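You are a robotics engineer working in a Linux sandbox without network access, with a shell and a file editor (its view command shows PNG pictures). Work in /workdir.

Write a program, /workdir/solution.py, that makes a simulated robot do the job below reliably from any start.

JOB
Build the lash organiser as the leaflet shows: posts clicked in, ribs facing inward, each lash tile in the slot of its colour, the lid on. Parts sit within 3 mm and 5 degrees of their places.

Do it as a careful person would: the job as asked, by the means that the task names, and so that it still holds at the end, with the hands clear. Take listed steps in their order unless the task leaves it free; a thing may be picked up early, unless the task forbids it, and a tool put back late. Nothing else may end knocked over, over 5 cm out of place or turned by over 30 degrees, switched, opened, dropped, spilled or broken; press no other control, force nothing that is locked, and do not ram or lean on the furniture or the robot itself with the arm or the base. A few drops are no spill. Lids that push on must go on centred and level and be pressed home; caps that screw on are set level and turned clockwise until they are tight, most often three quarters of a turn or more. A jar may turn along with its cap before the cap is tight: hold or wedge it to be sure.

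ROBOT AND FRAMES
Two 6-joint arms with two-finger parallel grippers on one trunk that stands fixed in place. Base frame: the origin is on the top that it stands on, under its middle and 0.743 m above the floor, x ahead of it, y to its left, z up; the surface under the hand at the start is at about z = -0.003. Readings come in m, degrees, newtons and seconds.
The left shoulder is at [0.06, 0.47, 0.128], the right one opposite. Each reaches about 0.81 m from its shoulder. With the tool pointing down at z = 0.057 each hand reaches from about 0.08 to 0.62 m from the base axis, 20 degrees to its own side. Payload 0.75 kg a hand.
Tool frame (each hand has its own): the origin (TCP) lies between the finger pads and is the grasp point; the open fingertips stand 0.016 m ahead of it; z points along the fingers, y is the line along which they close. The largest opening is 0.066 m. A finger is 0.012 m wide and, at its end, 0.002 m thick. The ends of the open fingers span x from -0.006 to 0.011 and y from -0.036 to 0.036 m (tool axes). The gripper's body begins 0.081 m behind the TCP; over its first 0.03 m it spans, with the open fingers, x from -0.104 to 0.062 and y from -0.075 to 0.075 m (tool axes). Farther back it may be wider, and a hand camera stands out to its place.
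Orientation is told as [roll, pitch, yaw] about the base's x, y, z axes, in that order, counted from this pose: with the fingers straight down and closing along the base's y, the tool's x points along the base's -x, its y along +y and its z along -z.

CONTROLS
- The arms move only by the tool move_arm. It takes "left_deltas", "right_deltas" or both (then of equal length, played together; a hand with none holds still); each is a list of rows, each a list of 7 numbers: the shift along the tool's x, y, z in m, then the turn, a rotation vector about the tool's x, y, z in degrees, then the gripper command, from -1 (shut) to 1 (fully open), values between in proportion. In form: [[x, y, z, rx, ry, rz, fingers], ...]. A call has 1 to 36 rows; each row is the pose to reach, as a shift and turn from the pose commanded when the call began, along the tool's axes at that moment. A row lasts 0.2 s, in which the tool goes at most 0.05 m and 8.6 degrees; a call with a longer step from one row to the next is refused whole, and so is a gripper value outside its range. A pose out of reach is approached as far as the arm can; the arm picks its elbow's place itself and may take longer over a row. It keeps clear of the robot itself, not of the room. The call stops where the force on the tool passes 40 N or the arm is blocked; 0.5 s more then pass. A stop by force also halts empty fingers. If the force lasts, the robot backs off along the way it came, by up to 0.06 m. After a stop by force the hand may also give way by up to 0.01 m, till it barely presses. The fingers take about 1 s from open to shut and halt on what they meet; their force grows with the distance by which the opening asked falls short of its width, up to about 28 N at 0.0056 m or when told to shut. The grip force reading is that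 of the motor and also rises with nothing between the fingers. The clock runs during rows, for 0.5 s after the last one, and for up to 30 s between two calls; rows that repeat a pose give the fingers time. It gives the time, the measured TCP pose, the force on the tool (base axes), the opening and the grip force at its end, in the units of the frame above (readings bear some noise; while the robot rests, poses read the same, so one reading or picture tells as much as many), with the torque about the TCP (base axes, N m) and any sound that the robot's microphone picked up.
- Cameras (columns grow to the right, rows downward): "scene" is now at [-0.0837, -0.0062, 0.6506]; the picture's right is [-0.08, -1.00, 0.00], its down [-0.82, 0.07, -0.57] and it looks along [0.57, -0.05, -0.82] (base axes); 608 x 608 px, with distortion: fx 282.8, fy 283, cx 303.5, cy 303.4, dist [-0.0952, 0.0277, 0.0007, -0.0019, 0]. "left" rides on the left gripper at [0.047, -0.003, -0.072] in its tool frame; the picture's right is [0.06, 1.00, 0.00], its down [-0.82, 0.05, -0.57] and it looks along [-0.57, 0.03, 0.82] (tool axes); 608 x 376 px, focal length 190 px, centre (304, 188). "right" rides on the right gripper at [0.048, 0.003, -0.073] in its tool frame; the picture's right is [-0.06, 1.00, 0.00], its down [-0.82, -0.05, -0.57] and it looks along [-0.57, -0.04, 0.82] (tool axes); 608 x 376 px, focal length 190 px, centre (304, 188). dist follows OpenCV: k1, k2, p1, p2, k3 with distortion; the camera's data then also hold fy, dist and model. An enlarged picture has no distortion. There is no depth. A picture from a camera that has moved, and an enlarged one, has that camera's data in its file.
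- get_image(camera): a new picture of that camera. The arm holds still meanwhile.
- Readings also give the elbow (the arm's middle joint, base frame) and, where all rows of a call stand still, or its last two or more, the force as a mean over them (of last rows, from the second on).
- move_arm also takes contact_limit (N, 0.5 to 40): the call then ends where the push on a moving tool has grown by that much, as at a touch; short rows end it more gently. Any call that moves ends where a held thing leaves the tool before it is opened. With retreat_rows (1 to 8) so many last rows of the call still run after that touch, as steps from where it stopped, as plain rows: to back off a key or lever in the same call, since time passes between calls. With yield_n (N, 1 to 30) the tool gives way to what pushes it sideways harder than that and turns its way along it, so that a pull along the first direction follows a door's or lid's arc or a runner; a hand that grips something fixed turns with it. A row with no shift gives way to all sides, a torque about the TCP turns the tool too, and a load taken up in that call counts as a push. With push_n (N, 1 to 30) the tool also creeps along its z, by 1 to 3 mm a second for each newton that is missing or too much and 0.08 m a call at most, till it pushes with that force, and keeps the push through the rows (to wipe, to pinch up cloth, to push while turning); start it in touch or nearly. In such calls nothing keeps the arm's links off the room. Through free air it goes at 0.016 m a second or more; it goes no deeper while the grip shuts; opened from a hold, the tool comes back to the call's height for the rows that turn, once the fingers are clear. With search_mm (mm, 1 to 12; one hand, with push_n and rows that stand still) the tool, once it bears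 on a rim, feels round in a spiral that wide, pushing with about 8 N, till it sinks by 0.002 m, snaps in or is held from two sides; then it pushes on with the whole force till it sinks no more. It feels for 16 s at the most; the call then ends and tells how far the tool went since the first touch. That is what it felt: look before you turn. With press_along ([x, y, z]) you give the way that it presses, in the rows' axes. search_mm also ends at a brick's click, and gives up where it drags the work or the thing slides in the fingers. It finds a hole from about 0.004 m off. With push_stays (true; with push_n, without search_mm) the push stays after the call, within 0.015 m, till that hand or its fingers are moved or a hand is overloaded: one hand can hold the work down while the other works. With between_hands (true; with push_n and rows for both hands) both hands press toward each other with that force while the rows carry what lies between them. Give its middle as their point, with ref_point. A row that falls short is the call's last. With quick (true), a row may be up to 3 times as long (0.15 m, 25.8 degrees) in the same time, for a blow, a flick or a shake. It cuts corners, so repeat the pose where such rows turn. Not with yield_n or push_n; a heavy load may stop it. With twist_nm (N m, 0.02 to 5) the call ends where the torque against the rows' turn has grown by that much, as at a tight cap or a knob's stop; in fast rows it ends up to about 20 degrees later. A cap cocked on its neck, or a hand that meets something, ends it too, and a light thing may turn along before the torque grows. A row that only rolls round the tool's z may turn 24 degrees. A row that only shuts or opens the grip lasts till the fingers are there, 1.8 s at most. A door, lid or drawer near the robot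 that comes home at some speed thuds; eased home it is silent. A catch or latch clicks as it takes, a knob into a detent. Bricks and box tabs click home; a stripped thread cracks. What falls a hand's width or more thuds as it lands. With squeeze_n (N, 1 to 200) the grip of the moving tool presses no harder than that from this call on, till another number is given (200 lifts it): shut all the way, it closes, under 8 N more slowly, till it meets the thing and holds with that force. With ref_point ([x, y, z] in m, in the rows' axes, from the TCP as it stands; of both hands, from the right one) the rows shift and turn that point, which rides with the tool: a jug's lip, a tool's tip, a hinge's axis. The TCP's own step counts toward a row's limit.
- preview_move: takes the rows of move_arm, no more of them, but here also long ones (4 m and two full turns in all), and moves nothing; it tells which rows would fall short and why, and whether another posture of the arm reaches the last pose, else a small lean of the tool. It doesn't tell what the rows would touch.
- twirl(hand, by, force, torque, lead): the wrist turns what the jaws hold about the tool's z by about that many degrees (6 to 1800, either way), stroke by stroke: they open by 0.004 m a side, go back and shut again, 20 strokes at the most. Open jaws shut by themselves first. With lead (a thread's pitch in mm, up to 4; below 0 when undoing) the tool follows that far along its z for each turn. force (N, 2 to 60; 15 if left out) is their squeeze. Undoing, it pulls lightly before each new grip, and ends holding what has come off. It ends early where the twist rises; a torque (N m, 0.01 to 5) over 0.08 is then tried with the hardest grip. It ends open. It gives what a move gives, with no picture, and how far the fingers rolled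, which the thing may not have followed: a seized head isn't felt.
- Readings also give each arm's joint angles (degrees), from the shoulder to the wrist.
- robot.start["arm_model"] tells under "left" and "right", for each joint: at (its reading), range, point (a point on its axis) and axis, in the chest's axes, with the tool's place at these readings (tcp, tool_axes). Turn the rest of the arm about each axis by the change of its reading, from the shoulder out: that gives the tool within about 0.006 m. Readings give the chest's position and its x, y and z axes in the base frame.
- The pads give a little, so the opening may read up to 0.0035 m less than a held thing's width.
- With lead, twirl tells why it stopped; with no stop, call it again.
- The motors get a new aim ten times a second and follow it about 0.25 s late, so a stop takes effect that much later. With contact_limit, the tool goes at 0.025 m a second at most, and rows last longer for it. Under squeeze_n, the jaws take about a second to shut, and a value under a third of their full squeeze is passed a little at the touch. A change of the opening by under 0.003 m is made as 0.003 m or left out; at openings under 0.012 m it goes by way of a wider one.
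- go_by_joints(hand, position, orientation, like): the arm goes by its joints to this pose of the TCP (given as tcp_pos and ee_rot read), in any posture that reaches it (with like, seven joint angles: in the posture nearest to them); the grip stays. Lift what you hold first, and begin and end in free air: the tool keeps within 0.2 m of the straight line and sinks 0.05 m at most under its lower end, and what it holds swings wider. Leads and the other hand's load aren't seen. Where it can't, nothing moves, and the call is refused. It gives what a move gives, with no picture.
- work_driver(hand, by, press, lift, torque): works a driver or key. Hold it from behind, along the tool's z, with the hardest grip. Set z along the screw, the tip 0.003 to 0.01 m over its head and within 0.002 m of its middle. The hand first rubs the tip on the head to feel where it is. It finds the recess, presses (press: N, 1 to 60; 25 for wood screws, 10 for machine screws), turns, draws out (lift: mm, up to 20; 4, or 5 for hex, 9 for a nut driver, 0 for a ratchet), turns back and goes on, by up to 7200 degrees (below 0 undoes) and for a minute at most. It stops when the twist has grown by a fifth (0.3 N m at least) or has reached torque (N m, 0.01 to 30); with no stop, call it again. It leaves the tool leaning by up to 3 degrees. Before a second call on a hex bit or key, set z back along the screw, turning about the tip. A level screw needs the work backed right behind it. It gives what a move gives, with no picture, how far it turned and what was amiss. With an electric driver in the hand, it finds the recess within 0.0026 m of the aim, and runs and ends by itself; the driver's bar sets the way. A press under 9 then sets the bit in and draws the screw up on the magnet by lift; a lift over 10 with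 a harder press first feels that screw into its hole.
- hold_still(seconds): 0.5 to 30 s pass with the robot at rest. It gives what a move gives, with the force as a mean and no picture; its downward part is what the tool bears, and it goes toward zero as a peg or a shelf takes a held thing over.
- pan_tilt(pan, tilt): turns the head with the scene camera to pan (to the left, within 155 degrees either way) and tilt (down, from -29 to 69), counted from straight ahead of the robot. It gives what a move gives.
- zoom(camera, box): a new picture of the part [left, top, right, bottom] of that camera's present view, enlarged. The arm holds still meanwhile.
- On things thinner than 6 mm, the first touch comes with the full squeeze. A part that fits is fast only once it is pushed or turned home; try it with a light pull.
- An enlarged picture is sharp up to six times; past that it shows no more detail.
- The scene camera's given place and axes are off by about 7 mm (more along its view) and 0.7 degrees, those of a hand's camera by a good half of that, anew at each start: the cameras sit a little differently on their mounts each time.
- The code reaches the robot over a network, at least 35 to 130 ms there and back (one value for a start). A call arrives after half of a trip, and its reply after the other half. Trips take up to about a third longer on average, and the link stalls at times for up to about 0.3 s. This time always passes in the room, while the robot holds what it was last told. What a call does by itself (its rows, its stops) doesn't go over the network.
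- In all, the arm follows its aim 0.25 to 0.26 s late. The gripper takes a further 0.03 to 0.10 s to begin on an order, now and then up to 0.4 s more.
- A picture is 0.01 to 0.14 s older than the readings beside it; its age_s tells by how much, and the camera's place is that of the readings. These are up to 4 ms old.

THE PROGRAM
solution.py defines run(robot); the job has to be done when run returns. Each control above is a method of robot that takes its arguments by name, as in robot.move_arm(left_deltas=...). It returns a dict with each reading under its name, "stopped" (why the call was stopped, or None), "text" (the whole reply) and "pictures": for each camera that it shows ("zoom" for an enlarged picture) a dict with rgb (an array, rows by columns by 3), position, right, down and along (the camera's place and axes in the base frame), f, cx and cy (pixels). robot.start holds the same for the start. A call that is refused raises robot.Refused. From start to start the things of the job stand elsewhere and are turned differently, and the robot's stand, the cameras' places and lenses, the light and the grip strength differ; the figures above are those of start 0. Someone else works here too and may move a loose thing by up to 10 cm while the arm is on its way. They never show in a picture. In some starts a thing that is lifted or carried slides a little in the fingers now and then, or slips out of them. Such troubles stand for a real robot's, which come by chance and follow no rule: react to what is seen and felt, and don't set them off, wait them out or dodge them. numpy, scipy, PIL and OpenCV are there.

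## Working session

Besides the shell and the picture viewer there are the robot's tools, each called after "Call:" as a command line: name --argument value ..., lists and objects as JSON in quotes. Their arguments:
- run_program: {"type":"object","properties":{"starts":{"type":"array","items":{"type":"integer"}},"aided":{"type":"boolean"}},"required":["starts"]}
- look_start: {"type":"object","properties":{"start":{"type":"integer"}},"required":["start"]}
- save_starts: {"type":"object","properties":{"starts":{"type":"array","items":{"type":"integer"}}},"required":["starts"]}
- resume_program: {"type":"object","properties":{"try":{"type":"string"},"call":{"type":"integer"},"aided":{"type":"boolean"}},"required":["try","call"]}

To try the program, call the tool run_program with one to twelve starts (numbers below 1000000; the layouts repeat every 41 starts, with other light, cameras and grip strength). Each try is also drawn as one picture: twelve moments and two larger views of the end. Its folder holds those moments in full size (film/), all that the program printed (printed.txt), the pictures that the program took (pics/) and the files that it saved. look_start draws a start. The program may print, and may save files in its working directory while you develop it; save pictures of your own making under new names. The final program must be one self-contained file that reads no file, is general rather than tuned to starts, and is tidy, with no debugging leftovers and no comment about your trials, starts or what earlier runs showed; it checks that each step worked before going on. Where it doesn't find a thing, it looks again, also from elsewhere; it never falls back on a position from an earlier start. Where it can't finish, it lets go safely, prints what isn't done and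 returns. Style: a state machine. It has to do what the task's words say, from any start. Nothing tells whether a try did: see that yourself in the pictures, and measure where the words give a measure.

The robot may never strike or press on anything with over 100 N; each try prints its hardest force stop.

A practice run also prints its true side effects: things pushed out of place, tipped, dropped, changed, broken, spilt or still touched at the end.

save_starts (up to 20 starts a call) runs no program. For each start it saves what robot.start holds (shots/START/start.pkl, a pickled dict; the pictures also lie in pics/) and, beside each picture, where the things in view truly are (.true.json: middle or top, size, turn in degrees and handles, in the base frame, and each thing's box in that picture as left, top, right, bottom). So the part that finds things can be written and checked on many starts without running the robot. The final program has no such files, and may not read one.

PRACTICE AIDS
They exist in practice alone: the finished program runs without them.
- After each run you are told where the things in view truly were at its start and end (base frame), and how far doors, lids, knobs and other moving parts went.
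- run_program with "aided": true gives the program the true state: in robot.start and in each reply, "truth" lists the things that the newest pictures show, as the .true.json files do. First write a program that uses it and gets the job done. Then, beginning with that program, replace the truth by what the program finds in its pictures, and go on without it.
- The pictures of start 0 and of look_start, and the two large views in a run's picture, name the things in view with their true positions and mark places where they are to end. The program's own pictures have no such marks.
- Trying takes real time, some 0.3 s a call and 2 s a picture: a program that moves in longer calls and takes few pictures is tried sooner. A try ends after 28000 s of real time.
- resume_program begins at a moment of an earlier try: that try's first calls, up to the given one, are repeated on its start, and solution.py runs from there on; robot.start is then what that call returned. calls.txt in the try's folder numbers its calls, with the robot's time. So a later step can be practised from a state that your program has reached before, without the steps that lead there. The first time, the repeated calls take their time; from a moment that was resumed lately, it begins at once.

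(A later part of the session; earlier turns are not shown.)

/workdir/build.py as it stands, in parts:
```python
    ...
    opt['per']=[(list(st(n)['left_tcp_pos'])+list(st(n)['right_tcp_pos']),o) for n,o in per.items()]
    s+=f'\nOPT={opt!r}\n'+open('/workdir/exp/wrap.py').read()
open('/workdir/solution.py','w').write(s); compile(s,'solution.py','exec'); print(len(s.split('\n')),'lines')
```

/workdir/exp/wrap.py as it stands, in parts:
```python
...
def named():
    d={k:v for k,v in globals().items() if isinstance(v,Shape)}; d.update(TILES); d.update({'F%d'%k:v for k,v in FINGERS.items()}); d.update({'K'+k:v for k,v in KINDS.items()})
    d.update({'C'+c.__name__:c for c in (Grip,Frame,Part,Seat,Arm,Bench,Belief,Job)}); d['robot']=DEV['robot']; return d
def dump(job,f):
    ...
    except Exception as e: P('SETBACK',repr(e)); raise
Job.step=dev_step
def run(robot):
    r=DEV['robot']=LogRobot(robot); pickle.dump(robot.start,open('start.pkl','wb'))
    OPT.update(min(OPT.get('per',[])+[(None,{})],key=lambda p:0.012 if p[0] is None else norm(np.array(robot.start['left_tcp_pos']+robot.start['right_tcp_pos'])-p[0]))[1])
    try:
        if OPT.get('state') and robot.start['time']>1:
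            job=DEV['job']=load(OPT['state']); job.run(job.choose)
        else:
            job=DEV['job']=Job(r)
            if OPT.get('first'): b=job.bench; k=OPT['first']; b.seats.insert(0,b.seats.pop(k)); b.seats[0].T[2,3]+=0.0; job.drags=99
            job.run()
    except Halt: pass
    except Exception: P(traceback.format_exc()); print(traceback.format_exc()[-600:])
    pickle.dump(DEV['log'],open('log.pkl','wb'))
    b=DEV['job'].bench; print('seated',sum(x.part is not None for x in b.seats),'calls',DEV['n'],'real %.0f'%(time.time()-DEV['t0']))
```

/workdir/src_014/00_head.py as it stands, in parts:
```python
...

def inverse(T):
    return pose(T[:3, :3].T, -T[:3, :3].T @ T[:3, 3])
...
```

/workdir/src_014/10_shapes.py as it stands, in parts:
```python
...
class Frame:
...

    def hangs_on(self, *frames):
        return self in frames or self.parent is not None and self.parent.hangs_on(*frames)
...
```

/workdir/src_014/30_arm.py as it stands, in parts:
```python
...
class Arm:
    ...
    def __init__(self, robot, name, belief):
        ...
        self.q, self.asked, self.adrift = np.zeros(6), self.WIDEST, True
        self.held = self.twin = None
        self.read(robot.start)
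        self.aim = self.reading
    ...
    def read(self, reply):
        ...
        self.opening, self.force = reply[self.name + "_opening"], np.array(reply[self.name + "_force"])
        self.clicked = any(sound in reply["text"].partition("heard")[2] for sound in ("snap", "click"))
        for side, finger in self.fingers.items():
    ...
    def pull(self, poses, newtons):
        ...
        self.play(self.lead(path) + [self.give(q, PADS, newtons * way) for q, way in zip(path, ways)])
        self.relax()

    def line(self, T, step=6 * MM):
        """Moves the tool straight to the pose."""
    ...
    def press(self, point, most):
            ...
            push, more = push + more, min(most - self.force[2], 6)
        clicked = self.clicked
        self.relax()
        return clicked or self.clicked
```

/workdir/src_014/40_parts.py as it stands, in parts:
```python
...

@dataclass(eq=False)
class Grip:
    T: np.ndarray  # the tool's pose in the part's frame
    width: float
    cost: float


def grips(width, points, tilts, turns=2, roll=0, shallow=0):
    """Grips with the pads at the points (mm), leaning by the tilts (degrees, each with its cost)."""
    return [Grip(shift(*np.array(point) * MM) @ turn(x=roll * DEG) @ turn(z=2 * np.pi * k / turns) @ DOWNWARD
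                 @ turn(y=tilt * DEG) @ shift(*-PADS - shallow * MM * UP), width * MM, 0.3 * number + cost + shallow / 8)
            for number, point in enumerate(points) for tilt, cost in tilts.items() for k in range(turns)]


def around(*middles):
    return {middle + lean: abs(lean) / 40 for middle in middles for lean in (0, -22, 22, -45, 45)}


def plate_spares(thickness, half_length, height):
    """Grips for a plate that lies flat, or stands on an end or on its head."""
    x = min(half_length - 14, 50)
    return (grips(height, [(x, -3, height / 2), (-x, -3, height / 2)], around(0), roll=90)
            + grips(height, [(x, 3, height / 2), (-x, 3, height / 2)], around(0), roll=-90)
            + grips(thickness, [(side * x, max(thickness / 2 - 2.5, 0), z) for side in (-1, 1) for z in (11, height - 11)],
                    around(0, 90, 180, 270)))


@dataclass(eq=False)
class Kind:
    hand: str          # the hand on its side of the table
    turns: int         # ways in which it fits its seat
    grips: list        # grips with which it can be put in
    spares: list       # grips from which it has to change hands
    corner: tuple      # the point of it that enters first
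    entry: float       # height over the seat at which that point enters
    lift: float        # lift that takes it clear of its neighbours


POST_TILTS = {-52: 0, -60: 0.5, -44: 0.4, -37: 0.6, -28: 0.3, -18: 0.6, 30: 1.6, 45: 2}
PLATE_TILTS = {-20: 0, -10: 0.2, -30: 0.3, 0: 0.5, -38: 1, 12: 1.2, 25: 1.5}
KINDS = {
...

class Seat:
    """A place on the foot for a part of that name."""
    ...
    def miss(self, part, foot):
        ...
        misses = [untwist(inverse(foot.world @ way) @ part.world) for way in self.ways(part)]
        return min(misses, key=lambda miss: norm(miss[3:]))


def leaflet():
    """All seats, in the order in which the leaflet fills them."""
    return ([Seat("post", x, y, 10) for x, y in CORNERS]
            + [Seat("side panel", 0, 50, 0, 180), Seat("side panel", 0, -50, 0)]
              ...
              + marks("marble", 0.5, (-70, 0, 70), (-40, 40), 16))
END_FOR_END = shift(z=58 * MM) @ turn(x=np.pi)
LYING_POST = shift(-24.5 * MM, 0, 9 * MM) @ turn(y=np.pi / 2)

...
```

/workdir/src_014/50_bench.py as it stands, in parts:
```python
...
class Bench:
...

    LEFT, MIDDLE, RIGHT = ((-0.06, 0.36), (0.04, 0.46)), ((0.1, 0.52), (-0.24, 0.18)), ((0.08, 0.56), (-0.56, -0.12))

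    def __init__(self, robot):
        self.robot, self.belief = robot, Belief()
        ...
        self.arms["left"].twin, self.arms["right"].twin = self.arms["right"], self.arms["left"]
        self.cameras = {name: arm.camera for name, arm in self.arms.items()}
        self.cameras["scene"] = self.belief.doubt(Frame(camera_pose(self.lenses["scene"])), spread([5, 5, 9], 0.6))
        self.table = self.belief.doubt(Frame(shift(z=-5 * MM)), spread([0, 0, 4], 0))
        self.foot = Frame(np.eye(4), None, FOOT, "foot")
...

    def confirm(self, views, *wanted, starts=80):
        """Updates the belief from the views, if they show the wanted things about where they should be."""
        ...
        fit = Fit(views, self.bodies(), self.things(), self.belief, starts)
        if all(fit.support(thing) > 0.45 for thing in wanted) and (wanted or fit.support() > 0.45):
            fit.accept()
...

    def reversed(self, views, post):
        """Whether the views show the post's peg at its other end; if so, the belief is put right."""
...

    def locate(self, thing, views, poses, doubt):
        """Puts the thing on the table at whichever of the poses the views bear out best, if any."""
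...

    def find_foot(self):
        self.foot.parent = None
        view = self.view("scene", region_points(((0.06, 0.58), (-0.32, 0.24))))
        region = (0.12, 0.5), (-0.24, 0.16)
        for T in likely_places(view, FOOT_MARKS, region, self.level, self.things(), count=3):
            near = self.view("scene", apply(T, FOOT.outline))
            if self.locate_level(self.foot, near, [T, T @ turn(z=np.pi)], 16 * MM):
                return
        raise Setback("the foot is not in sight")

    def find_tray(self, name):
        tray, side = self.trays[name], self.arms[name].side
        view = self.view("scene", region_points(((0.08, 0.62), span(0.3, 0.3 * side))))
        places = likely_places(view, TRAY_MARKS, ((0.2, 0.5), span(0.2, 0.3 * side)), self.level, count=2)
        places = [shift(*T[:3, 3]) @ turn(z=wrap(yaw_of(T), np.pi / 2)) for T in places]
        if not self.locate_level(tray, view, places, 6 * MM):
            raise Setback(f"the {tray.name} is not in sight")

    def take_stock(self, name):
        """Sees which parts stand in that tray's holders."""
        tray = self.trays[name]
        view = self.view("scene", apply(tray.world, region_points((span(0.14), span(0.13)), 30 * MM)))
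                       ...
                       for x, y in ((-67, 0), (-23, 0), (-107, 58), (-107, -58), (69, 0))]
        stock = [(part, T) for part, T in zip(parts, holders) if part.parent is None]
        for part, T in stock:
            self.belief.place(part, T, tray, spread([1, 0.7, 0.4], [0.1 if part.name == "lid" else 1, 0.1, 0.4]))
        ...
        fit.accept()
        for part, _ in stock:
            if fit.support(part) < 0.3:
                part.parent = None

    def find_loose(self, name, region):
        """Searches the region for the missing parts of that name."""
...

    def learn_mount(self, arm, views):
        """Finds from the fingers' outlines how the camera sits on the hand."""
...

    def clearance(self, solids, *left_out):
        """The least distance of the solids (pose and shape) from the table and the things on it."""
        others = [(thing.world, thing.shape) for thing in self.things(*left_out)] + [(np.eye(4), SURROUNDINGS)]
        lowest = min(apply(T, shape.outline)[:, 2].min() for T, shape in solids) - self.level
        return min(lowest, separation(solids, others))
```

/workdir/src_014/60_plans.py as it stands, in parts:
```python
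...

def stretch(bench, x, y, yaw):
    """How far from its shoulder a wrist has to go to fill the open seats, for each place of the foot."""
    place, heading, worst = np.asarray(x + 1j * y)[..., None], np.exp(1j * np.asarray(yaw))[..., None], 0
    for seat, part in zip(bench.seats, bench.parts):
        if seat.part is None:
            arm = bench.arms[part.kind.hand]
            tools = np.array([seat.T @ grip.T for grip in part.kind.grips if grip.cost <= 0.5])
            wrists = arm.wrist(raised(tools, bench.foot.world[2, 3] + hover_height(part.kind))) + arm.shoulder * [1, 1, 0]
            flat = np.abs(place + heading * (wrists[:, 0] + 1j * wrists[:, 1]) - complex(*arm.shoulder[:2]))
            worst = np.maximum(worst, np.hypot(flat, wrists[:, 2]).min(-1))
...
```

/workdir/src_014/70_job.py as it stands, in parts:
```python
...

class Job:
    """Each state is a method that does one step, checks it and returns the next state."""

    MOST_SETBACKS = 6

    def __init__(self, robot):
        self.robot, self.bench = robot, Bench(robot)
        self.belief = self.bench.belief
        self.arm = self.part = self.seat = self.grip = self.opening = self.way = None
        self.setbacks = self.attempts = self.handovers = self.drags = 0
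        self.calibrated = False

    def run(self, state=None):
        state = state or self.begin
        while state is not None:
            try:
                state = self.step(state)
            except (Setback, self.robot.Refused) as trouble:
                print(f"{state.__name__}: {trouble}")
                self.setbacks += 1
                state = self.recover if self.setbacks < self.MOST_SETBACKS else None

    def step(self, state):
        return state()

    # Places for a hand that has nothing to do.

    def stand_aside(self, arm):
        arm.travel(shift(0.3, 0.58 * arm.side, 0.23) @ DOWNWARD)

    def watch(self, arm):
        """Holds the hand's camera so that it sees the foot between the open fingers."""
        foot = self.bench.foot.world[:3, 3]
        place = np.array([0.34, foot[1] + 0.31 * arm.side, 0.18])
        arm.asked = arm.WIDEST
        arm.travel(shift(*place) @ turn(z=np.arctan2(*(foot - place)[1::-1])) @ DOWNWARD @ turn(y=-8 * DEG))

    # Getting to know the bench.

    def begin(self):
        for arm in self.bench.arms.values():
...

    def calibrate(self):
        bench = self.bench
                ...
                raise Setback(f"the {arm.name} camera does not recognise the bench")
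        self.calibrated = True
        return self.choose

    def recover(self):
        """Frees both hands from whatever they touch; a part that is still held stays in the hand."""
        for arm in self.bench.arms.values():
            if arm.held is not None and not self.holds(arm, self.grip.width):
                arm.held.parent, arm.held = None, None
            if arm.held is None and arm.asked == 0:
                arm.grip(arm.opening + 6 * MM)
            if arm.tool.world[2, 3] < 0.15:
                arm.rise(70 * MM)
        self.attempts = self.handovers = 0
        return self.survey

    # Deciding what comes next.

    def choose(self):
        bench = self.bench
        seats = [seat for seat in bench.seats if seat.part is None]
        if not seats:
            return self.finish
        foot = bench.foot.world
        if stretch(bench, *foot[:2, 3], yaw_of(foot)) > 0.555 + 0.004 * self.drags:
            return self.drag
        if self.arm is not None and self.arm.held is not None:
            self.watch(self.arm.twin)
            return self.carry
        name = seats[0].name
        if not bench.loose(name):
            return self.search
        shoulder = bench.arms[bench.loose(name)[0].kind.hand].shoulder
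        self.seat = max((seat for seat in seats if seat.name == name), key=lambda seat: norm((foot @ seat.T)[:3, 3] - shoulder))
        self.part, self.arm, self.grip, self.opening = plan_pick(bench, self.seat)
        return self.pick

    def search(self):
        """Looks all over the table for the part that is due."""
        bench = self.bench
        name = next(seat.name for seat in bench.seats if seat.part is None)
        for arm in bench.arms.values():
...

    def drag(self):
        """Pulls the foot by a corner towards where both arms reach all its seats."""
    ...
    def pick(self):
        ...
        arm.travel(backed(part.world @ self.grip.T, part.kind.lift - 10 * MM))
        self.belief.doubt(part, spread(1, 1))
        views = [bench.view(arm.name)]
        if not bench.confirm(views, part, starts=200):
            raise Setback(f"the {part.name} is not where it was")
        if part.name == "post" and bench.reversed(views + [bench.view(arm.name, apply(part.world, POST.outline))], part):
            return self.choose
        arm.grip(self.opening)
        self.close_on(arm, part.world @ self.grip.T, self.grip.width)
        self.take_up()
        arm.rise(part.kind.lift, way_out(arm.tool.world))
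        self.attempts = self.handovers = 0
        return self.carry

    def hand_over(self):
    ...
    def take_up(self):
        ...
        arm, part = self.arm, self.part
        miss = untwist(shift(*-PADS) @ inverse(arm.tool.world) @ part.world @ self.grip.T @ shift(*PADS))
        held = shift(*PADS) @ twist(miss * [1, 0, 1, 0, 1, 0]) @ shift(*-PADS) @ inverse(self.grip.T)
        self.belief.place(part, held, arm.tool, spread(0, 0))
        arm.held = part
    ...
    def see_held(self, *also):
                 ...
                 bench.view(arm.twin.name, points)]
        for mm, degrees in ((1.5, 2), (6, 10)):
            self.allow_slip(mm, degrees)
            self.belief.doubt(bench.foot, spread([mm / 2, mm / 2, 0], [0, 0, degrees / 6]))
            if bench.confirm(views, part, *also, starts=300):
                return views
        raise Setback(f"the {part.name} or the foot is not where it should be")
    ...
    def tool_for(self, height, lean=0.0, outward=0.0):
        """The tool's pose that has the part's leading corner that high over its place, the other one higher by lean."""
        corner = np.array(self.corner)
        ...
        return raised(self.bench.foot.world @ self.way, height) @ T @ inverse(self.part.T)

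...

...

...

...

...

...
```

View /workdir/v/a.jpg

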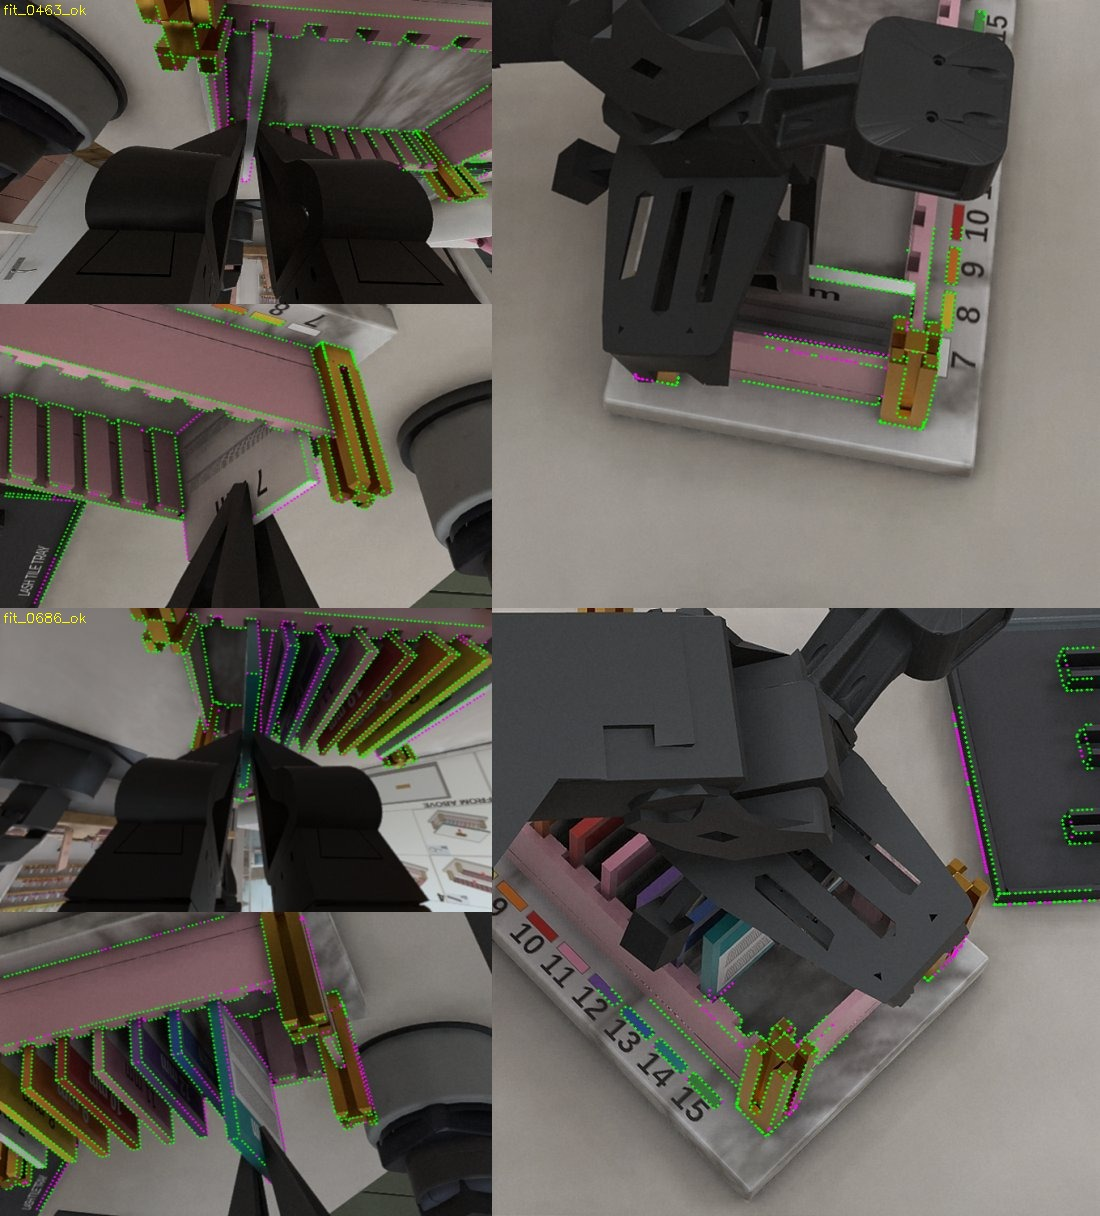

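```bash
cd /workdir && cat > /tmp/e.py <<'EOF'
exec(open('/workdir/exp/ed.py').read())
sub('src/00_head.py','''def inverse(T):''','''def pivoted(point, T):
    """The same motion, but with its turn about that point."""
    return shift(*point) @ T @ shift(*-np.asarray(point))


def inverse(T):''')
open('/workdir/src/20_vision.py','a').write('''class Clues:
    """What a view says about a thing of that material: 1 where it shows, -1 where not, 0 where it can't tell."""

    CELL = 3

    def __init__(self, view, material, bodies):
        self.view, self.to_camera = view, inverse(view.camera.world)
        grid = np.stack(np.meshgrid(*(np.arange(0, size, self.CELL) for size in view.size)), axis=2)
        depth, owner = (a.reshape(grid.shape[:2]) for a in
                        view.cast(grid.reshape(-1, 2), bodies, np.zeros(grid.size // 2, bool))[:2])
        shows = view.sample(grid, cv2.GaussianBlur(view.mask(material), (0, 0), 1))
        alike = np.isin(owner, [number for number in np.unique(owner[owner >= 0]) if shows[owner == number].mean() > 0.5])
        self.map = np.float32(np.dstack([np.minimum(2 * shows - 1, ~ndimage.binary_dilation(alike, iterations=2)), depth]))

    def at(self, points):
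        local = apply(self.to_camera, points)
        pixels = self.view.pixels(local)
        says, depth = np.moveaxis(self.view.sample(pixels / self.CELL, self.map), -1, 0)
        return says * self.view.inside(pixels) * (local[..., 2] < depth + 4 * MM)


def likely_poses(clues, half, places, tumbles, count=4):
    """The poses near the places at which a block of that half size best accounts for the clues."""
    rng = np.random.default_rng(0)
    inner = half * np.array(list(itertools.product(*(np.arange(1 - n, n, 2) / n for n in np.ceil(np.sqrt(half / MM))))))

    def scores(turns, middles):
        axes = turns.as_matrix()
        points = middles[:, None] + inner @ axes.transpose(0, 2, 1)
        sights = [np.einsum("nij,ni->nj", axes, unit(middles - clue.view.camera.world[:3, 3])) for clue in clues]
        return sum(np.abs(sight) @ (half.prod() / half) * clue.at(points).mean(1) for sight, clue in zip(sights, clues))

    votes = np.maximum(sum(clue.at(places) for clue in clues).ravel(), 0) ** 4 + 1e-9
    middles = rng.choice(places.reshape(-1, 3), 3000, p=votes / votes.sum())
    turns = Rotation.from_quat(rng.normal(size=(len(middles), 4)) * [tumbles, tumbles, 1, 1])
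    best = scores(turns, middles)
    for size, number in zip(np.geomspace(1, 0.08, 60), np.geomspace(500, 60, 60)):
        kept = np.argsort(-best)[:int(number)]
        steps = size * rng.normal(size=(2, len(kept), 3))
        turned, shifted = Rotation.from_rotvec(0.2 * steps[0] * [tumbles, tumbles, 1]) * turns[kept], middles[kept] + 7 * MM * steps[1]
        trial = scores(turned, shifted)
        better = (trial > best[kept])[:, None]
        turns = Rotation.from_quat(np.where(better, turned.as_quat(), turns[kept].as_quat()))
        middles, best = np.where(better, shifted, middles[kept]), np.maximum(trial, best[kept])
    poses = []
    for k in np.argsort(-best)[:np.sum(best > 0)]:
        T = pose(turns[k].as_matrix(), middles[k])
        if all(norm((T - other)[:3, 3]) > 6 * MM or np.abs(np.diag(inverse(T) @ other)).min() < 0.98 for other in poses):
            poses.append(T)
    return poses[:count]


''')
sub('src/30_arm.py',
'''        self.held = self.twin = None
''','''        self.held, self.twin, self.clicked = None, None, False
''',
'self.clicked = any(sound','self.clicked |= any(sound',
'''        clicked = self.clicked
        self.relax()
        return clicked or self.clicked
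''','''        self.relax()
        return self.clicked
''')
cut('src/40_parts.py','@dataclass(eq=False)\nclass Kind','class Seat','''@dataclass(eq=False)
class Kind:
    hand: str          # the hand on its side of the table
    turns: int         # ways in which it fits its seat
    grips: list        # grips with which it can be put in
    spares: list       # grips from which it has to change hands
    corner: tuple      # the point of it that enters first
    entry: float       # height over the seat at which that point enters
    lift: float        # lift that takes it clear of its neighbours
    presses: tuple     # forces with which it is pushed home, one after the other
    middle: tuple      # middle of its coloured bulk
    half: tuple        # half the size of that bulk
    flips: tuple       # axes of the half turns about that middle after which it looks much the same


def mm(*values):
    return np.array(values) * MM


POST_TILTS = {-52: 0, -60: 0.5, -44: 0.4, -37: 0.6, -28: 0.3, -18: 0.6, 30: 1.6, 45: 2}
PLATE_TILTS = {-20: 0, -10: 0.2, -30: 0.3, 0: 0.5, -38: 1, 12: 1.2, 25: 1.5}
KINDS = {
    "post": Kind("left", 4, grips(18, [(0, 0, z) for z in (42, 33, 49, 25)], POST_TILTS, 4),
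                 [grip for shallow in (0, 8) for grip in
                  grips(18, [(0, 0, z) for z in (14, 24, 46)], around(-90, 90), 4, shallow=shallow)],
                 corner=mm(0, 0, -9), entry=9 * MM, lift=50 * MM, presses=(32, 37),
                 middle=mm(0, 0, 29), half=mm(9, 9, 30), flips=(0,)),
    "side panel": Kind("right", 1, grips(8.5, [(x, 2.25, 24) for x in (10, -10)], PLATE_TILTS), plate_spares(8.5, 97, 42),
                       corner=mm(97.4, 0, 11), entry=57 * MM, lift=60 * MM, presses=(9, 18),
                       middle=mm(0, 2.25, 21), half=mm(97, 4, 21), flips=(0, 1, 2)),
    "end panel": Kind("right", 2, grips(4, [(x, 0, 27) for x in (0, 8, -8, 16, -16)], PLATE_TILTS), plate_spares(4, 45, 42),
                      corner=mm(45.4, 0, 11), entry=57 * MM, lift=60 * MM, presses=(9, 18),
                      middle=mm(0, 0, 21), half=mm(45, 2, 21), flips=(0,)),
    "tile": Kind("left", 2, grips(5, [(x, 0, 50) for x in (0, 8, -8)], PLATE_TILTS), plate_spares(5, 47, 64),
                 corner=mm(47, 0, 0), entry=42 * MM, lift=78 * MM, presses=(9, 18),
                 middle=mm(0, 0, 51), half=mm(47, 2.5, 13), flips=(0,)),
    "lid": Kind("right", 2, grips(14, [(0, 0, 26)], PLATE_TILTS), [],
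                corner=mm(112, 0, 0), entry=9 * MM, lift=60 * MM, presses=(14, 26),
                middle=mm(0, 0, 28), half=mm(19.5, 6.5, 7.5), flips=()),
}


class Part(Frame):
    def __init__(self, name, shape):
        super().__init__(np.eye(4), None, shape, name)
        self.kind = KINDS["tile" if name.endswith("tile") else name]
        self.material = MATERIALS[shape.material[0]]
        self.strayed = name == "post"

    def lookalikes(self, T):
        """That pose, and those that could be mistaken for it."""
        return [T] + [T @ pivoted(self.kind.middle, turn(*np.pi * np.eye(3)[axis])) for axis in self.kind.flips]


''')
sub('src/40_parts.py','''        return min(misses, key=lambda miss: norm(miss[3:]))
''','''        return min(misses, key=lambda miss: norm(miss[3:]))

    def has(self, part, foot, gap=2.5 * MM):
        """Whether the part is in this seat, at most that far from its floor."""
        return np.all(np.abs(self.miss(part, foot)) < [3 * MM, 3 * MM, gap, 4 * DEG, 3 * DEG, 3 * DEG])
''')
cut('src/40_parts.py','END_FOR_END =',None,'''LYING_POST = shift(-29 * MM, 0, 9 * MM) @ turn(y=np.pi / 2)

# The ways in which a post rests: marks to find it by, and the poses that these may stand for.
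POST_RESTS = [(marks("gold", 1, (-26, -13, 0, 13, 26), (-6, 6), 12) + marks("gold", -0.4, (-20, 0, 20), (-19, 19), 12)
               + marks("gold", -0.2, (-43, 43), (0,), 12), [LYING_POST, turn(z=np.pi) @ LYING_POST]),
              ([mark for z in (18, 34, 50, 66) for mark in marks("gold", 1, (-6, 6), (-6, 6), z)],
               [shift(z=11 * MM) @ turn(z=yaw) for yaw in (0, 0.52, 1.05)])]


'''.replace('-29 * MM','-24.5 * MM'))
sub('src/10_shapes.py','''    def hangs_on(self''','''    def lose(self):
        """Takes it off its parent: its pose is then only where it was last seen."""
        self.T, self.parent = self.world, None

    def hangs_on(self''')
sub('src/50_bench.py',
'''    LEFT, MIDDLE, RIGHT = ((-0.06, 0.36), (0.04, 0.46)), ((0.1, 0.52), (-0.24, 0.18)), ((0.08, 0.56), (-0.56, -0.12))

''','',
'''        self.cameras = {name: arm.camera for name, arm in self.arms.items()}
        self.cameras["scene"] = self.belief.doubt(Frame(camera_pose(self.lenses["scene"])), spread([5, 5, 9], 0.6))
''','''        self.cameras = {"scene": self.belief.doubt(Frame(camera_pose(self.lenses["scene"])), spread([5, 5, 9], 0.6)),
                        **{name: arm.camera for name, arm in self.arms.items()}}
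''',
'''    def confirm(self, views, *wanted, starts=80):''','''    def views(self, points):
        return [self.view(name, points) for name in self.cameras]

    def confirm(self, views, *wanted, starts=80, least=0.45):''',
'all(fit.support(thing) > 0.45 for thing in wanted) and (wanted or fit.support() > 0.45)','all(fit.support(thing) > least for thing in wanted) and (wanted or fit.support() > least)',
'''            if fit.support(part) < 0.3:
                part.parent = None''','''            if fit.support(part) < 0.3:
                part.lose()''',
'''        stock = [(part, T) for part, T in zip(parts, holders) if part.parent is None]
        for part, T in stock:''','''        for part, T in zip(parts, holders):''',
'for part, _ in stock:','for part in parts:')
cut('src/50_bench.py','    def reversed(','    def locate(','''    def mistaken(self, views, part):
        """Whether the views show the part another way round; if so, the belief is put right."""
        poses, supports = part.lookalikes(part.T), []
        doubt = about(part.kind.middle, spread([0.7, 0.7, 4] if part.name == "post" else 1.5, 1))
        for part.T in poses:
            supports.append(Fit(views, self.bodies(), [part], Belief([(part, doubt)]), 30).support())
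        part.T = poses[0]
        if max(supports) > supports[0]:
            self.belief.place(part, poses[np.argmax(supports)], part.parent, doubt)
        return max(supports) > supports[0]

''')
cut('src/50_bench.py','    def find_foot(','    def take_stock','''    def find_foot(self):
        self.foot.parent = None
        for camera in self.cameras:
            view = self.view(camera, region_points(((0.06, 0.58), (-0.32, 0.24))))
            for T in likely_places(view, FOOT_MARKS, ((0.11, 0.5), (-0.24, 0.16)), self.level, self.things(), count=3):
                near = self.view(camera, apply(T, FOOT.outline))
                if self.locate_level(self.foot, near, [T, T @ turn(z=np.pi)], 16 * MM):
                    return
        raise Setback("the foot is not in sight")

    def find_tray(self, name):
        tray, side = self.trays[name], self.arms[name].side
        for camera in ("scene", name):
            view = self.view(camera, region_points(((0.08, 0.62), span(0.3, 0.3 * side))))
            places = likely_places(view, TRAY_MARKS, ((0.2, 0.5), span(0.2, 0.3 * side)), self.level, count=2)
            places = [shift(*T[:3, 3]) @ turn(z=wrap(yaw_of(T), np.pi / 2)) for T in places]
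            if self.locate_level(tray, view, places, 6 * MM):
                return
        raise Setback(f"the {tray.name} is not in sight")

''')
cut('src/50_bench.py','    def find_loose(','    def learn_mount','''    def find_posts(self):
        """Finds the posts that lie or stand in and around the tile tray."""
        region = (-0.06, 0.36), (0.04, 0.46)
        view = self.view("scene", region_points(region, 20 * MM))
        for post in [part for part in self.parts if part.name == "post" and part.parent is None]:
            poses = [T @ rest for signs, rests in POST_RESTS
                     for T in likely_places(view, signs, region, self.level, self.things(), count=2) for rest in rests]
            if not self.locate(post, [view], poses, about(POST.centre, spread(4, 6))):
                return

    def hunt(self, part, spot):
        """Looks with all cameras for a part that may lie anyhow near that spot."""
        steps = np.arange(-0.15, 0.15, 6 * MM)
        places = np.stack(np.meshgrid(spot[0] + steps, spot[1] + steps, self.level + np.arange(3, 110, 6) * MM), axis=3)
        places, last_seen = places.reshape(len(steps), -1, 3), part.T
        points = places[::7, ::7].reshape(-1, 3)
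        for _ in range(2):
            views = self.views(points)
            self.confirm(views)
            clues = [Clues(view, part.material, self.bodies()) for view in views]
            poses = [alike for T in likely_poses(clues, part.kind.half, places, tumbles=part.name != "lid")
                     for alike in part.lookalikes(T @ shift(*-part.kind.middle))] + [last_seen]
            points = np.vstack([apply(T, 1.5 * part.shape.outline - 0.5 * part.shape.centre) for T in poses[:2]])
        part.strayed = True
        if self.locate(part, views, poses, about(part.kind.middle, spread(4, 6))) and self.confirm(views, part):
            return True
        part.T, part.parent = last_seen, None
        return False

''')
J='src/70_job.py'
cut(J,'class Job','    def calibrate','''class Job:
    """Each state is a method that does one step, checks it and returns the next state."""

    MOST_SETBACKS = 8
    SPOTS = [(x, y) for y in (0.3, 0.05, -0.2, -0.42) for x in (0.12, 0.39)]

    def __init__(self, robot):
        self.robot, self.bench = robot, Bench(robot)
        self.belief = self.bench.belief
        self.arm = self.part = self.seat = self.grip = self.opening = self.way = self.corner = None
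        self.setbacks = self.attempts = self.handovers = self.drags = 0
        self.calibrated = False

    def run(self, state=None):
        state = state or self.begin
        while state is not None and self.setbacks < self.MOST_SETBACKS + 3:
            try:
                state = self.step(state)
            except (Setback, self.robot.Refused) as trouble:
                print(f"{state.__name__}: {trouble}")
                self.setbacks += 1
                state = self.recover
        missing = [seat.name for seat in self.bench.seats if seat.part is None]
        print("Not put in: " + ", ".join(missing) if missing else "The organiser is built.")

    def step(self, state):
        return state()

    # Places for a hand that has nothing to do.

    @staticmethod
    def stand_aside(arm):
        arm.travel(shift(0.3, 0.58 * arm.side, 0.23) @ turn(z=-np.pi / 2 * arm.side) @ DOWNWARD)

    def watch(self, arm, spot=None, x=0.34):
        """Holds the hand's camera so that it sees the spot, or else the foot, between the open fingers."""
        spot = self.bench.foot.world[:2, 3] if spot is None else spot
        y = arm.side * np.clip(arm.side * spot[1] + 0.31, 0.2, 0.62)
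        if arm.held is None:
            arm.asked = arm.WIDEST
        arm.travel(shift(x, y, 0.18) @ turn(z=np.arctan2(spot[1] - y, spot[0] - x)) @ DOWNWARD @ turn(y=-8 * DEG))

    # Getting to know the bench.

    def begin(self):
        for arm in self.bench.arms.values():
            arm.anchor()
        return self.survey

    def survey(self):
        bench = self.bench
        for arm in bench.arms.values():
            self.stand_aside(arm)
        for name in bench.trays:
            bench.find_tray(name)
        bench.find_foot()
        return self.search if self.calibrated else self.take_stock

    def take_stock(self):
        for name in self.bench.trays:
            self.bench.take_stock(name)
        self.bench.find_posts()
        return self.calibrate

''')
cut(J,'''        self.calibrated = True''','    def drag(','''        self.calibrated = True
        return self.search

    def search(self):
        """Looks for each missing part where it was last seen, then all over the table."""
        bench = self.bench
        for part in [part for part in bench.parts if part.parent is None]:
            last_seen = part.T[:2, 3]
            for spot in [last_seen] + sorted(self.SPOTS, key=lambda spot: norm(spot - last_seen)):
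                for arm in bench.arms.values():
                    self.watch(arm, spot, x=(0.26, 0.34, 0.4)[self.setbacks % 3])
                if bench.hunt(part, spot):
                    break
            for seat in bench.seats:
                if part.parent is not None and seat.name == part.name != "post" and seat.has(part, bench.foot):
                    self.settle(part, seat)
        return self.choose

    def recover(self):
        """Frees both hands from whatever they touch; a part that is still held stays in the hand."""
        for arm in self.bench.arms.values():
            if arm.held is not None and not self.holds(arm, self.grip.width):
                arm.held = None
            if arm.held is None and arm.asked == 0:
                arm.grip(arm.opening + 6 * MM)
            if arm.tool.world[2, 3] < 0.15:
                arm.rise(70 * MM)
        self.attempts = self.handovers = 0
        if self.part is not None and self.arm.held is None:
            self.part.lose()
            self.part = None
        if self.part is not None and (self.setbacks % 3 == 0 or self.setbacks >= self.MOST_SETBACKS):
            return self.set_down
        return self.survey if self.setbacks < self.MOST_SETBACKS else self.finish

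    def set_down(self):
        """Lays the held part on a free place of the table."""
        bench, arm = self.bench, self.arm
        self.stand_aside(arm.twin)
        T = plan_set_down(bench, arm)
        arm.travel(raised(T, 70 * MM))
        arm.line(T, 4 * MM)
        arm.grip(arm.opening + 12 * MM)
        arm.held = None
        return self.recover

    # Deciding what comes next.

    def choose(self):
        bench = self.bench
        seats = [seat for seat in bench.seats if seat.part is None]
        if not seats:
            return self.finish
        foot = bench.foot.world
        if stretch(bench, *foot[:2, 3], yaw_of(foot)) > 0.555 + 0.004 * self.drags:
            return self.drag
        if self.part is not None:
            self.watch(self.arm.twin)
            return self.carry
        name = seats[0].name
        if not bench.loose(name):
            raise Setback(f"no {name} is in sight")
        shoulder = bench.arms[bench.loose(name)[0].kind.hand].shoulder
        self.seat = max((seat for seat in seats if seat.name == name), key=lambda seat: norm((foot @ seat.T)[:3, 3] - shoulder))
        self.part, self.arm, self.grip, self.opening = plan_pick(bench, self.seat)
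        return self.pick

''')
cut(J,'''        self.belief.doubt(part, spread(1, 1))''','''        arm.grip(self.opening)''','''        views = [bench.view(arm.name)]
        for doubt, least in ((1, 0.6), (4, 0.45)):
            self.belief.doubt(part, about(part.kind.middle, spread(doubt, doubt)))
            if bench.confirm(views, part, starts=200, least=least):
                break
        else:
            raise Setback(f"the {part.name} is not where it was")
        if part.name == "post" and part.world[2, 2] < 0.7:
            if bench.mistaken(views + [bench.view(arm.name, apply(part.world, POST.outline))], part):
                self.part = None
                return self.choose
''')
sub(J,'''        for mm, degrees in ((1.5, 2), (6, 10)):
            self.allow_slip(mm, degrees)
            self.belief.doubt(bench.foot, spread([mm / 2, mm / 2, 0], [0, 0, degrees / 6]))
            if bench.confirm(views, part, *also, starts=300):
''','''        for slip, shove, least in ((4, 0.75, 0.55), (10, 3, 0.33)):
            self.allow_slip(slip, 1.5 * slip)
            self.belief.doubt(bench.foot, spread([shove, shove, 0], [0, 0, shove / 2]))
            if bench.confirm(views, part, *also, starts=300, least=least):
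''',
'''        return self.carry if part.name == "post" and self.bench.reversed(views, part) else self.enter''',
'''        return self.carry if part.strayed and self.bench.mistaken(views, part) else self.enter''',
'''        T = shift(*corner) @ shift(np.sign(corner[0]) * outward) @ turn(y=lean and lean / (2 * corner[0])) @ shift(*-corner)
''','''        T = pivoted(corner, shift(np.sign(corner[0]) * outward) @ turn(y=lean and lean / (2 * corner[0])))
''',
'corner = np.array(self.corner)','corner = self.corner',
'(np.array(kind.corner) * [end','(kind.corner * [end',
'''        self.attempts += 1
''','''        self.attempts, arm.clicked = self.attempts + 1, False
''',
'''        miss = untwist(shift(*-PADS) @ inverse(arm.tool.world) @ part.world @ self.grip.T @ shift(*PADS))
        held = shift(*PADS) @ twist(miss * [1, 0, 1, 0, 1, 0]) @ shift(*-PADS) @ inverse(self.grip.T)
''','''        miss = untwist(pivoted(-PADS, inverse(arm.tool.world) @ part.world @ self.grip.T))
        held = pivoted(PADS, twist(miss * [1, 0, 1, 0, 1, 0])) @ inverse(self.grip.T)
''')
cut(J,'''        if part.name != "post":
            arm.line(self.tool_for(0), 5 * MM)''','    def back_out','''        for force in part.kind.presses:
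            if part.name != "post":
                arm.line(self.tool_for(-0.5 * MM), 5 * MM)
            if arm.press(apply(part.T, (0, 0, 0)), force):
                return self.release
            self.see_held(foot)
            if not self.seat.has(part, foot, gap=6 * MM):
                return self.back_out
            if self.seat.has(part, foot, gap=1.5 * MM) and part.name != "post":
                break
        return self.back_out if part.name == "post" and not self.seat.has(part, foot, gap=MM) else self.release

''')
sub(J,'''    def push_down(self):
        arm, part = self.arm, self.part''','''    def push_down(self):
        arm, part, foot = self.arm, self.part, self.bench.foot''')
cut(J,'    def release(','    def finish','''    def release(self):
        arm, part = self.arm, self.part
        arm.grip(self.grip.width + 6 * MM)
        arm.held = None
        self.belief.place(part, self.way, self.bench.foot, spread(1.5, 1.5))
        arm.rise(40 * MM)
        return self.inspect

    def inspect(self):
        """Sees that the part has stayed in its seat."""
        bench, part = self.bench, self.part
        self.belief.doubt(bench.foot, spread([1, 1, 0], [0, 0, 0.5]))
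        views = bench.views(apply(part.world, 2 * part.shape.outline - part.shape.centre))
        if not (bench.confirm(views, part, least=0.2) and self.seat.has(part, bench.foot) or self.arm.clicked):
            raise Setback(f"the {part.name} has not stayed in its seat")
        self.settle(part, self.seat)
        self.part = None
        return self.choose

    def settle(self, part, seat):
        self.belief.rehang(part, self.bench.foot)
        seat.part, self.setbacks = part, 0

''')
sub('src/60_plans.py','def stretch(','''def plan_set_down(bench, arm):
    """The tool's pose that has the held part on the table, as far from other things as can be."""
    part, options = arm.held, []
    for x, y, yaw in itertools.product(np.arange(0.08, 0.55, 0.04), np.arange(0.1, 0.4, 0.05), (0, np.pi / 2)):
        T = shift(x, y * arm.side) @ turn(z=-yaw * arm.side) @ DOWNWARD
        T = raised(T, bench.level - min(apply(T @ part.T, part.shape.outline)[:, 2].min(), -17 * MM))
        if arm.strain(T) + arm.strain(raised(T, 70 * MM)) < np.inf:
            solids = hand_at(T, arm.opening + 12 * MM) + [(T @ part.T, part.shape)]
            options.append((arm.strain(T) - separation(solids, bench.obstacles(part)) / MM, T))
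    return cheapest(options)[1]


def stretch(''')
sub('src/50_bench.py','''    def clearance(self''','''    def obstacles(self, *left_out):
        return [(thing.world, thing.shape) for thing in self.things(*left_out)] + [(np.eye(4), SURROUNDINGS)]

    def clearance(self''','''        others = [(thing.world, thing.shape) for thing in self.things(*left_out)] + [(np.eye(4), SURROUNDINGS)]
''','','separation(solids, others))','separation(solids, self.obstacles(*left_out)))')
# dev wrapper: injected drops, dumps of the hunt
sub('exp/wrap.py','Job.step=dev_step','''Job.step=dev_step
spy(Job,'settle',lambda s,a,r,n:P('  settled',a[0].name,md(a[1].miss(a[0],s.bench.foot))))
spy(Bench,'mistaken',lambda s,a,r,n:r and P('  FLIPPED'))
def truly(part):
    key={'post':'corner post','side panel':'ribbed side panel','lid':'organiser lid'}.get(part.name,part.name.replace(' tile',' lash tile'))
    T=[t for x in DEV['log'][-6:] for t in (x[2].get('truth') or []) if isinstance(t,dict) and t.get('name')==key]
    return {str(t.get('middle')) for t in T}
spy(Bench,'hunt',lambda s,a,r,n:P('  HUNT',a[0].name,r,np.round(a[1],2),apply(a[0].world,a[0].shape.centre)/MM,'up',a[0].world[2,:3],truly(a[0])))
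_views=Bench.views
def views_dump(s,points):
    v=_views(s,points); f=sys._getframe(1)
    if f.f_code.co_name=='hunt' and DEV.setdefault('dumps',0)<14: DEV['dumps']+=1; dump((DEV['job'],f.f_locals['part'],f.f_locals['spot'],v),f"hunt_{DEV['n']:04d}.pkl")
    return v
Bench.views=views_dump
def let_fall(arm):
    P('  INJECT drop',arm.held.name,apply(arm.held.world,arm.held.shape.centre)/MM); arm.grip(arm.opening+8*MM); arm.grip(0)
def due(arm,kind):
    j=DEV['job']; k=sum(x.part is not None for x in j.bench.seats); d=DEV.setdefault('drops',dict((int(e.split('@')[0]),e.split('@')[1]) for e in OPT.get('drop','').split(',') if e))
    if arm.held is not None and d.get(k,' ')[0]==kind: return float(d.pop(k)[1:])
_rise,_follow=Arm.rise,Arm.follow
def rise(s,height,way=UP):
    h=sys._getframe(1).f_code.co_name=='pick' and due(s,'L')
    if h: _rise(s,h*MM,way); let_fall(s); height=max(height-h*MM,MM)
    return _rise(s,height,way)
def follow(s,path):
    f=sys._getframe(1).f_code.co_name=='sweep' and due(s,'C')
    if f: _follow(s,path[:max(int(f/100*len(path)),1)]); let_fall(s); return False
    return _follow(s,path)
Arm.rise,Arm.follow=rise,follow''',
'(Grip,Frame,Part,Seat,Arm,Bench,Belief,Job)','(Grip,Frame,Part,Seat,Arm,Bench,Belief,Job,View)')
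EOF
python3 /tmp/e.py && python3 - <<'EOF'
import pickle
log=pickle.load(open('/workdir/runs/014_start3/log.pkl','rb'))
for n,k,r in log[300:330]:
    if n=='zoom': print(k,type(r.get('truth')),str(r.get('truth'))[:700]); break
EOF
```

```text
{'camera': 'scene', 'box': [256, 257, 357, 358]} <class 'list'> [{'name': 'organiser foot', 'centre': [0.249, -0.038, 0.005], 'size': [0.244, 0.15, 0.026], 'yaw': -10.0, 'tilt': 0, 'foot_top_z': [-0.008, 0.018]}, {'name': 'ribbed side panel', 'centre': [0.258, 0.014, 0.029], 'size': [0.195, 0.009, 0.042], 'yaw': 170.0, 'tilt': 0, 'foot_top_z': [0.008, 0.05]}, {'name': 'end panel', 'centre': [0.15, -0.016, 0.119], 'size': [0.091, 0.004, 0.042], 'yaw': 80.0, 'tilt': 0, 'foot_top_z': [0.098, 0.141]}, {'name': 'ribbed side panel', 'centre': [0.241, -0.08, 0.029], 'size': [0.195, 0.009, 0.042], 'yaw': -10.0, 'tilt': 0, 'foot_top_z': [0.008, 0.05]}, {'name': 'end panel', 'centre': [0.35, -0.052, 0.029], 'size': [0.091, 0.004, 0.042], 'yaw': 80.0, 'tilt': 0, 'f
```

```bash
cd /workdir && cat > /tmp/e.py <<'EOF'
exec(open('/workdir/exp/ed.py').read())
sub('exp/wrap.py',"{str(t.get('middle')) for t in T}","{str((t['centre'],t['yaw'],t['tilt'])) for t in T}")
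sub('src/40_parts.py','class Part(Frame):','''def kind_of(name):
    return KINDS["tile" if name.endswith("tile") else name]


class Part(Frame):''','self.kind = KINDS["tile" if name.endswith("tile") else name]','self.kind = kind_of(name)')
sub('src/60_plans.py','''    for seat, part in zip(bench.seats, bench.parts):
        if seat.part is None:
            arm = bench.arms[part.kind.hand]
            tools = np.array([seat.T @ grip.T for grip in part.kind.grips if grip.cost <= 0.5])
            wrists = arm.wrist(raised(tools, bench.foot.world[2, 3] + hover_height(part.kind))) + arm.shoulder * [1, 1, 0]
''','''    for seat in bench.seats:
        if seat.part is None:
            kind = kind_of(seat.name)
            arm = bench.arms[kind.hand]
            tools = np.array([seat.T @ grip.T for grip in kind.grips if grip.cost <= 0.5])
            wrists = arm.wrist(raised(tools, bench.foot.world[2, 3] + hover_height(kind))) + arm.shoulder * [1, 1, 0]
''')
sub('src/70_job.py','''            for seat in bench.seats:
                if part.parent is not None and seat.name''','''            for seat in [seat for seat in bench.seats if seat.part is None]:
                if part.parent is not None and seat.name''')
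EOF
python3 /tmp/e.py && python3 build.py calls=190 halt=enter 1:first=8 1:drop=0@C45 2:first=8 2:drop=0@L35 3:first=12 3:drop=0@L40 4:first=11 4:drop=0@L40 5:first=14 5:drop=0@C55 6:first=4 6:drop=0@L35 9:first=6 9:drop=0@L40 12:first=4 12:drop=0@C60 13:first=17 13:drop=0@C50 14:first=10 14:drop=0@C15
```

```text
1959 lines
```

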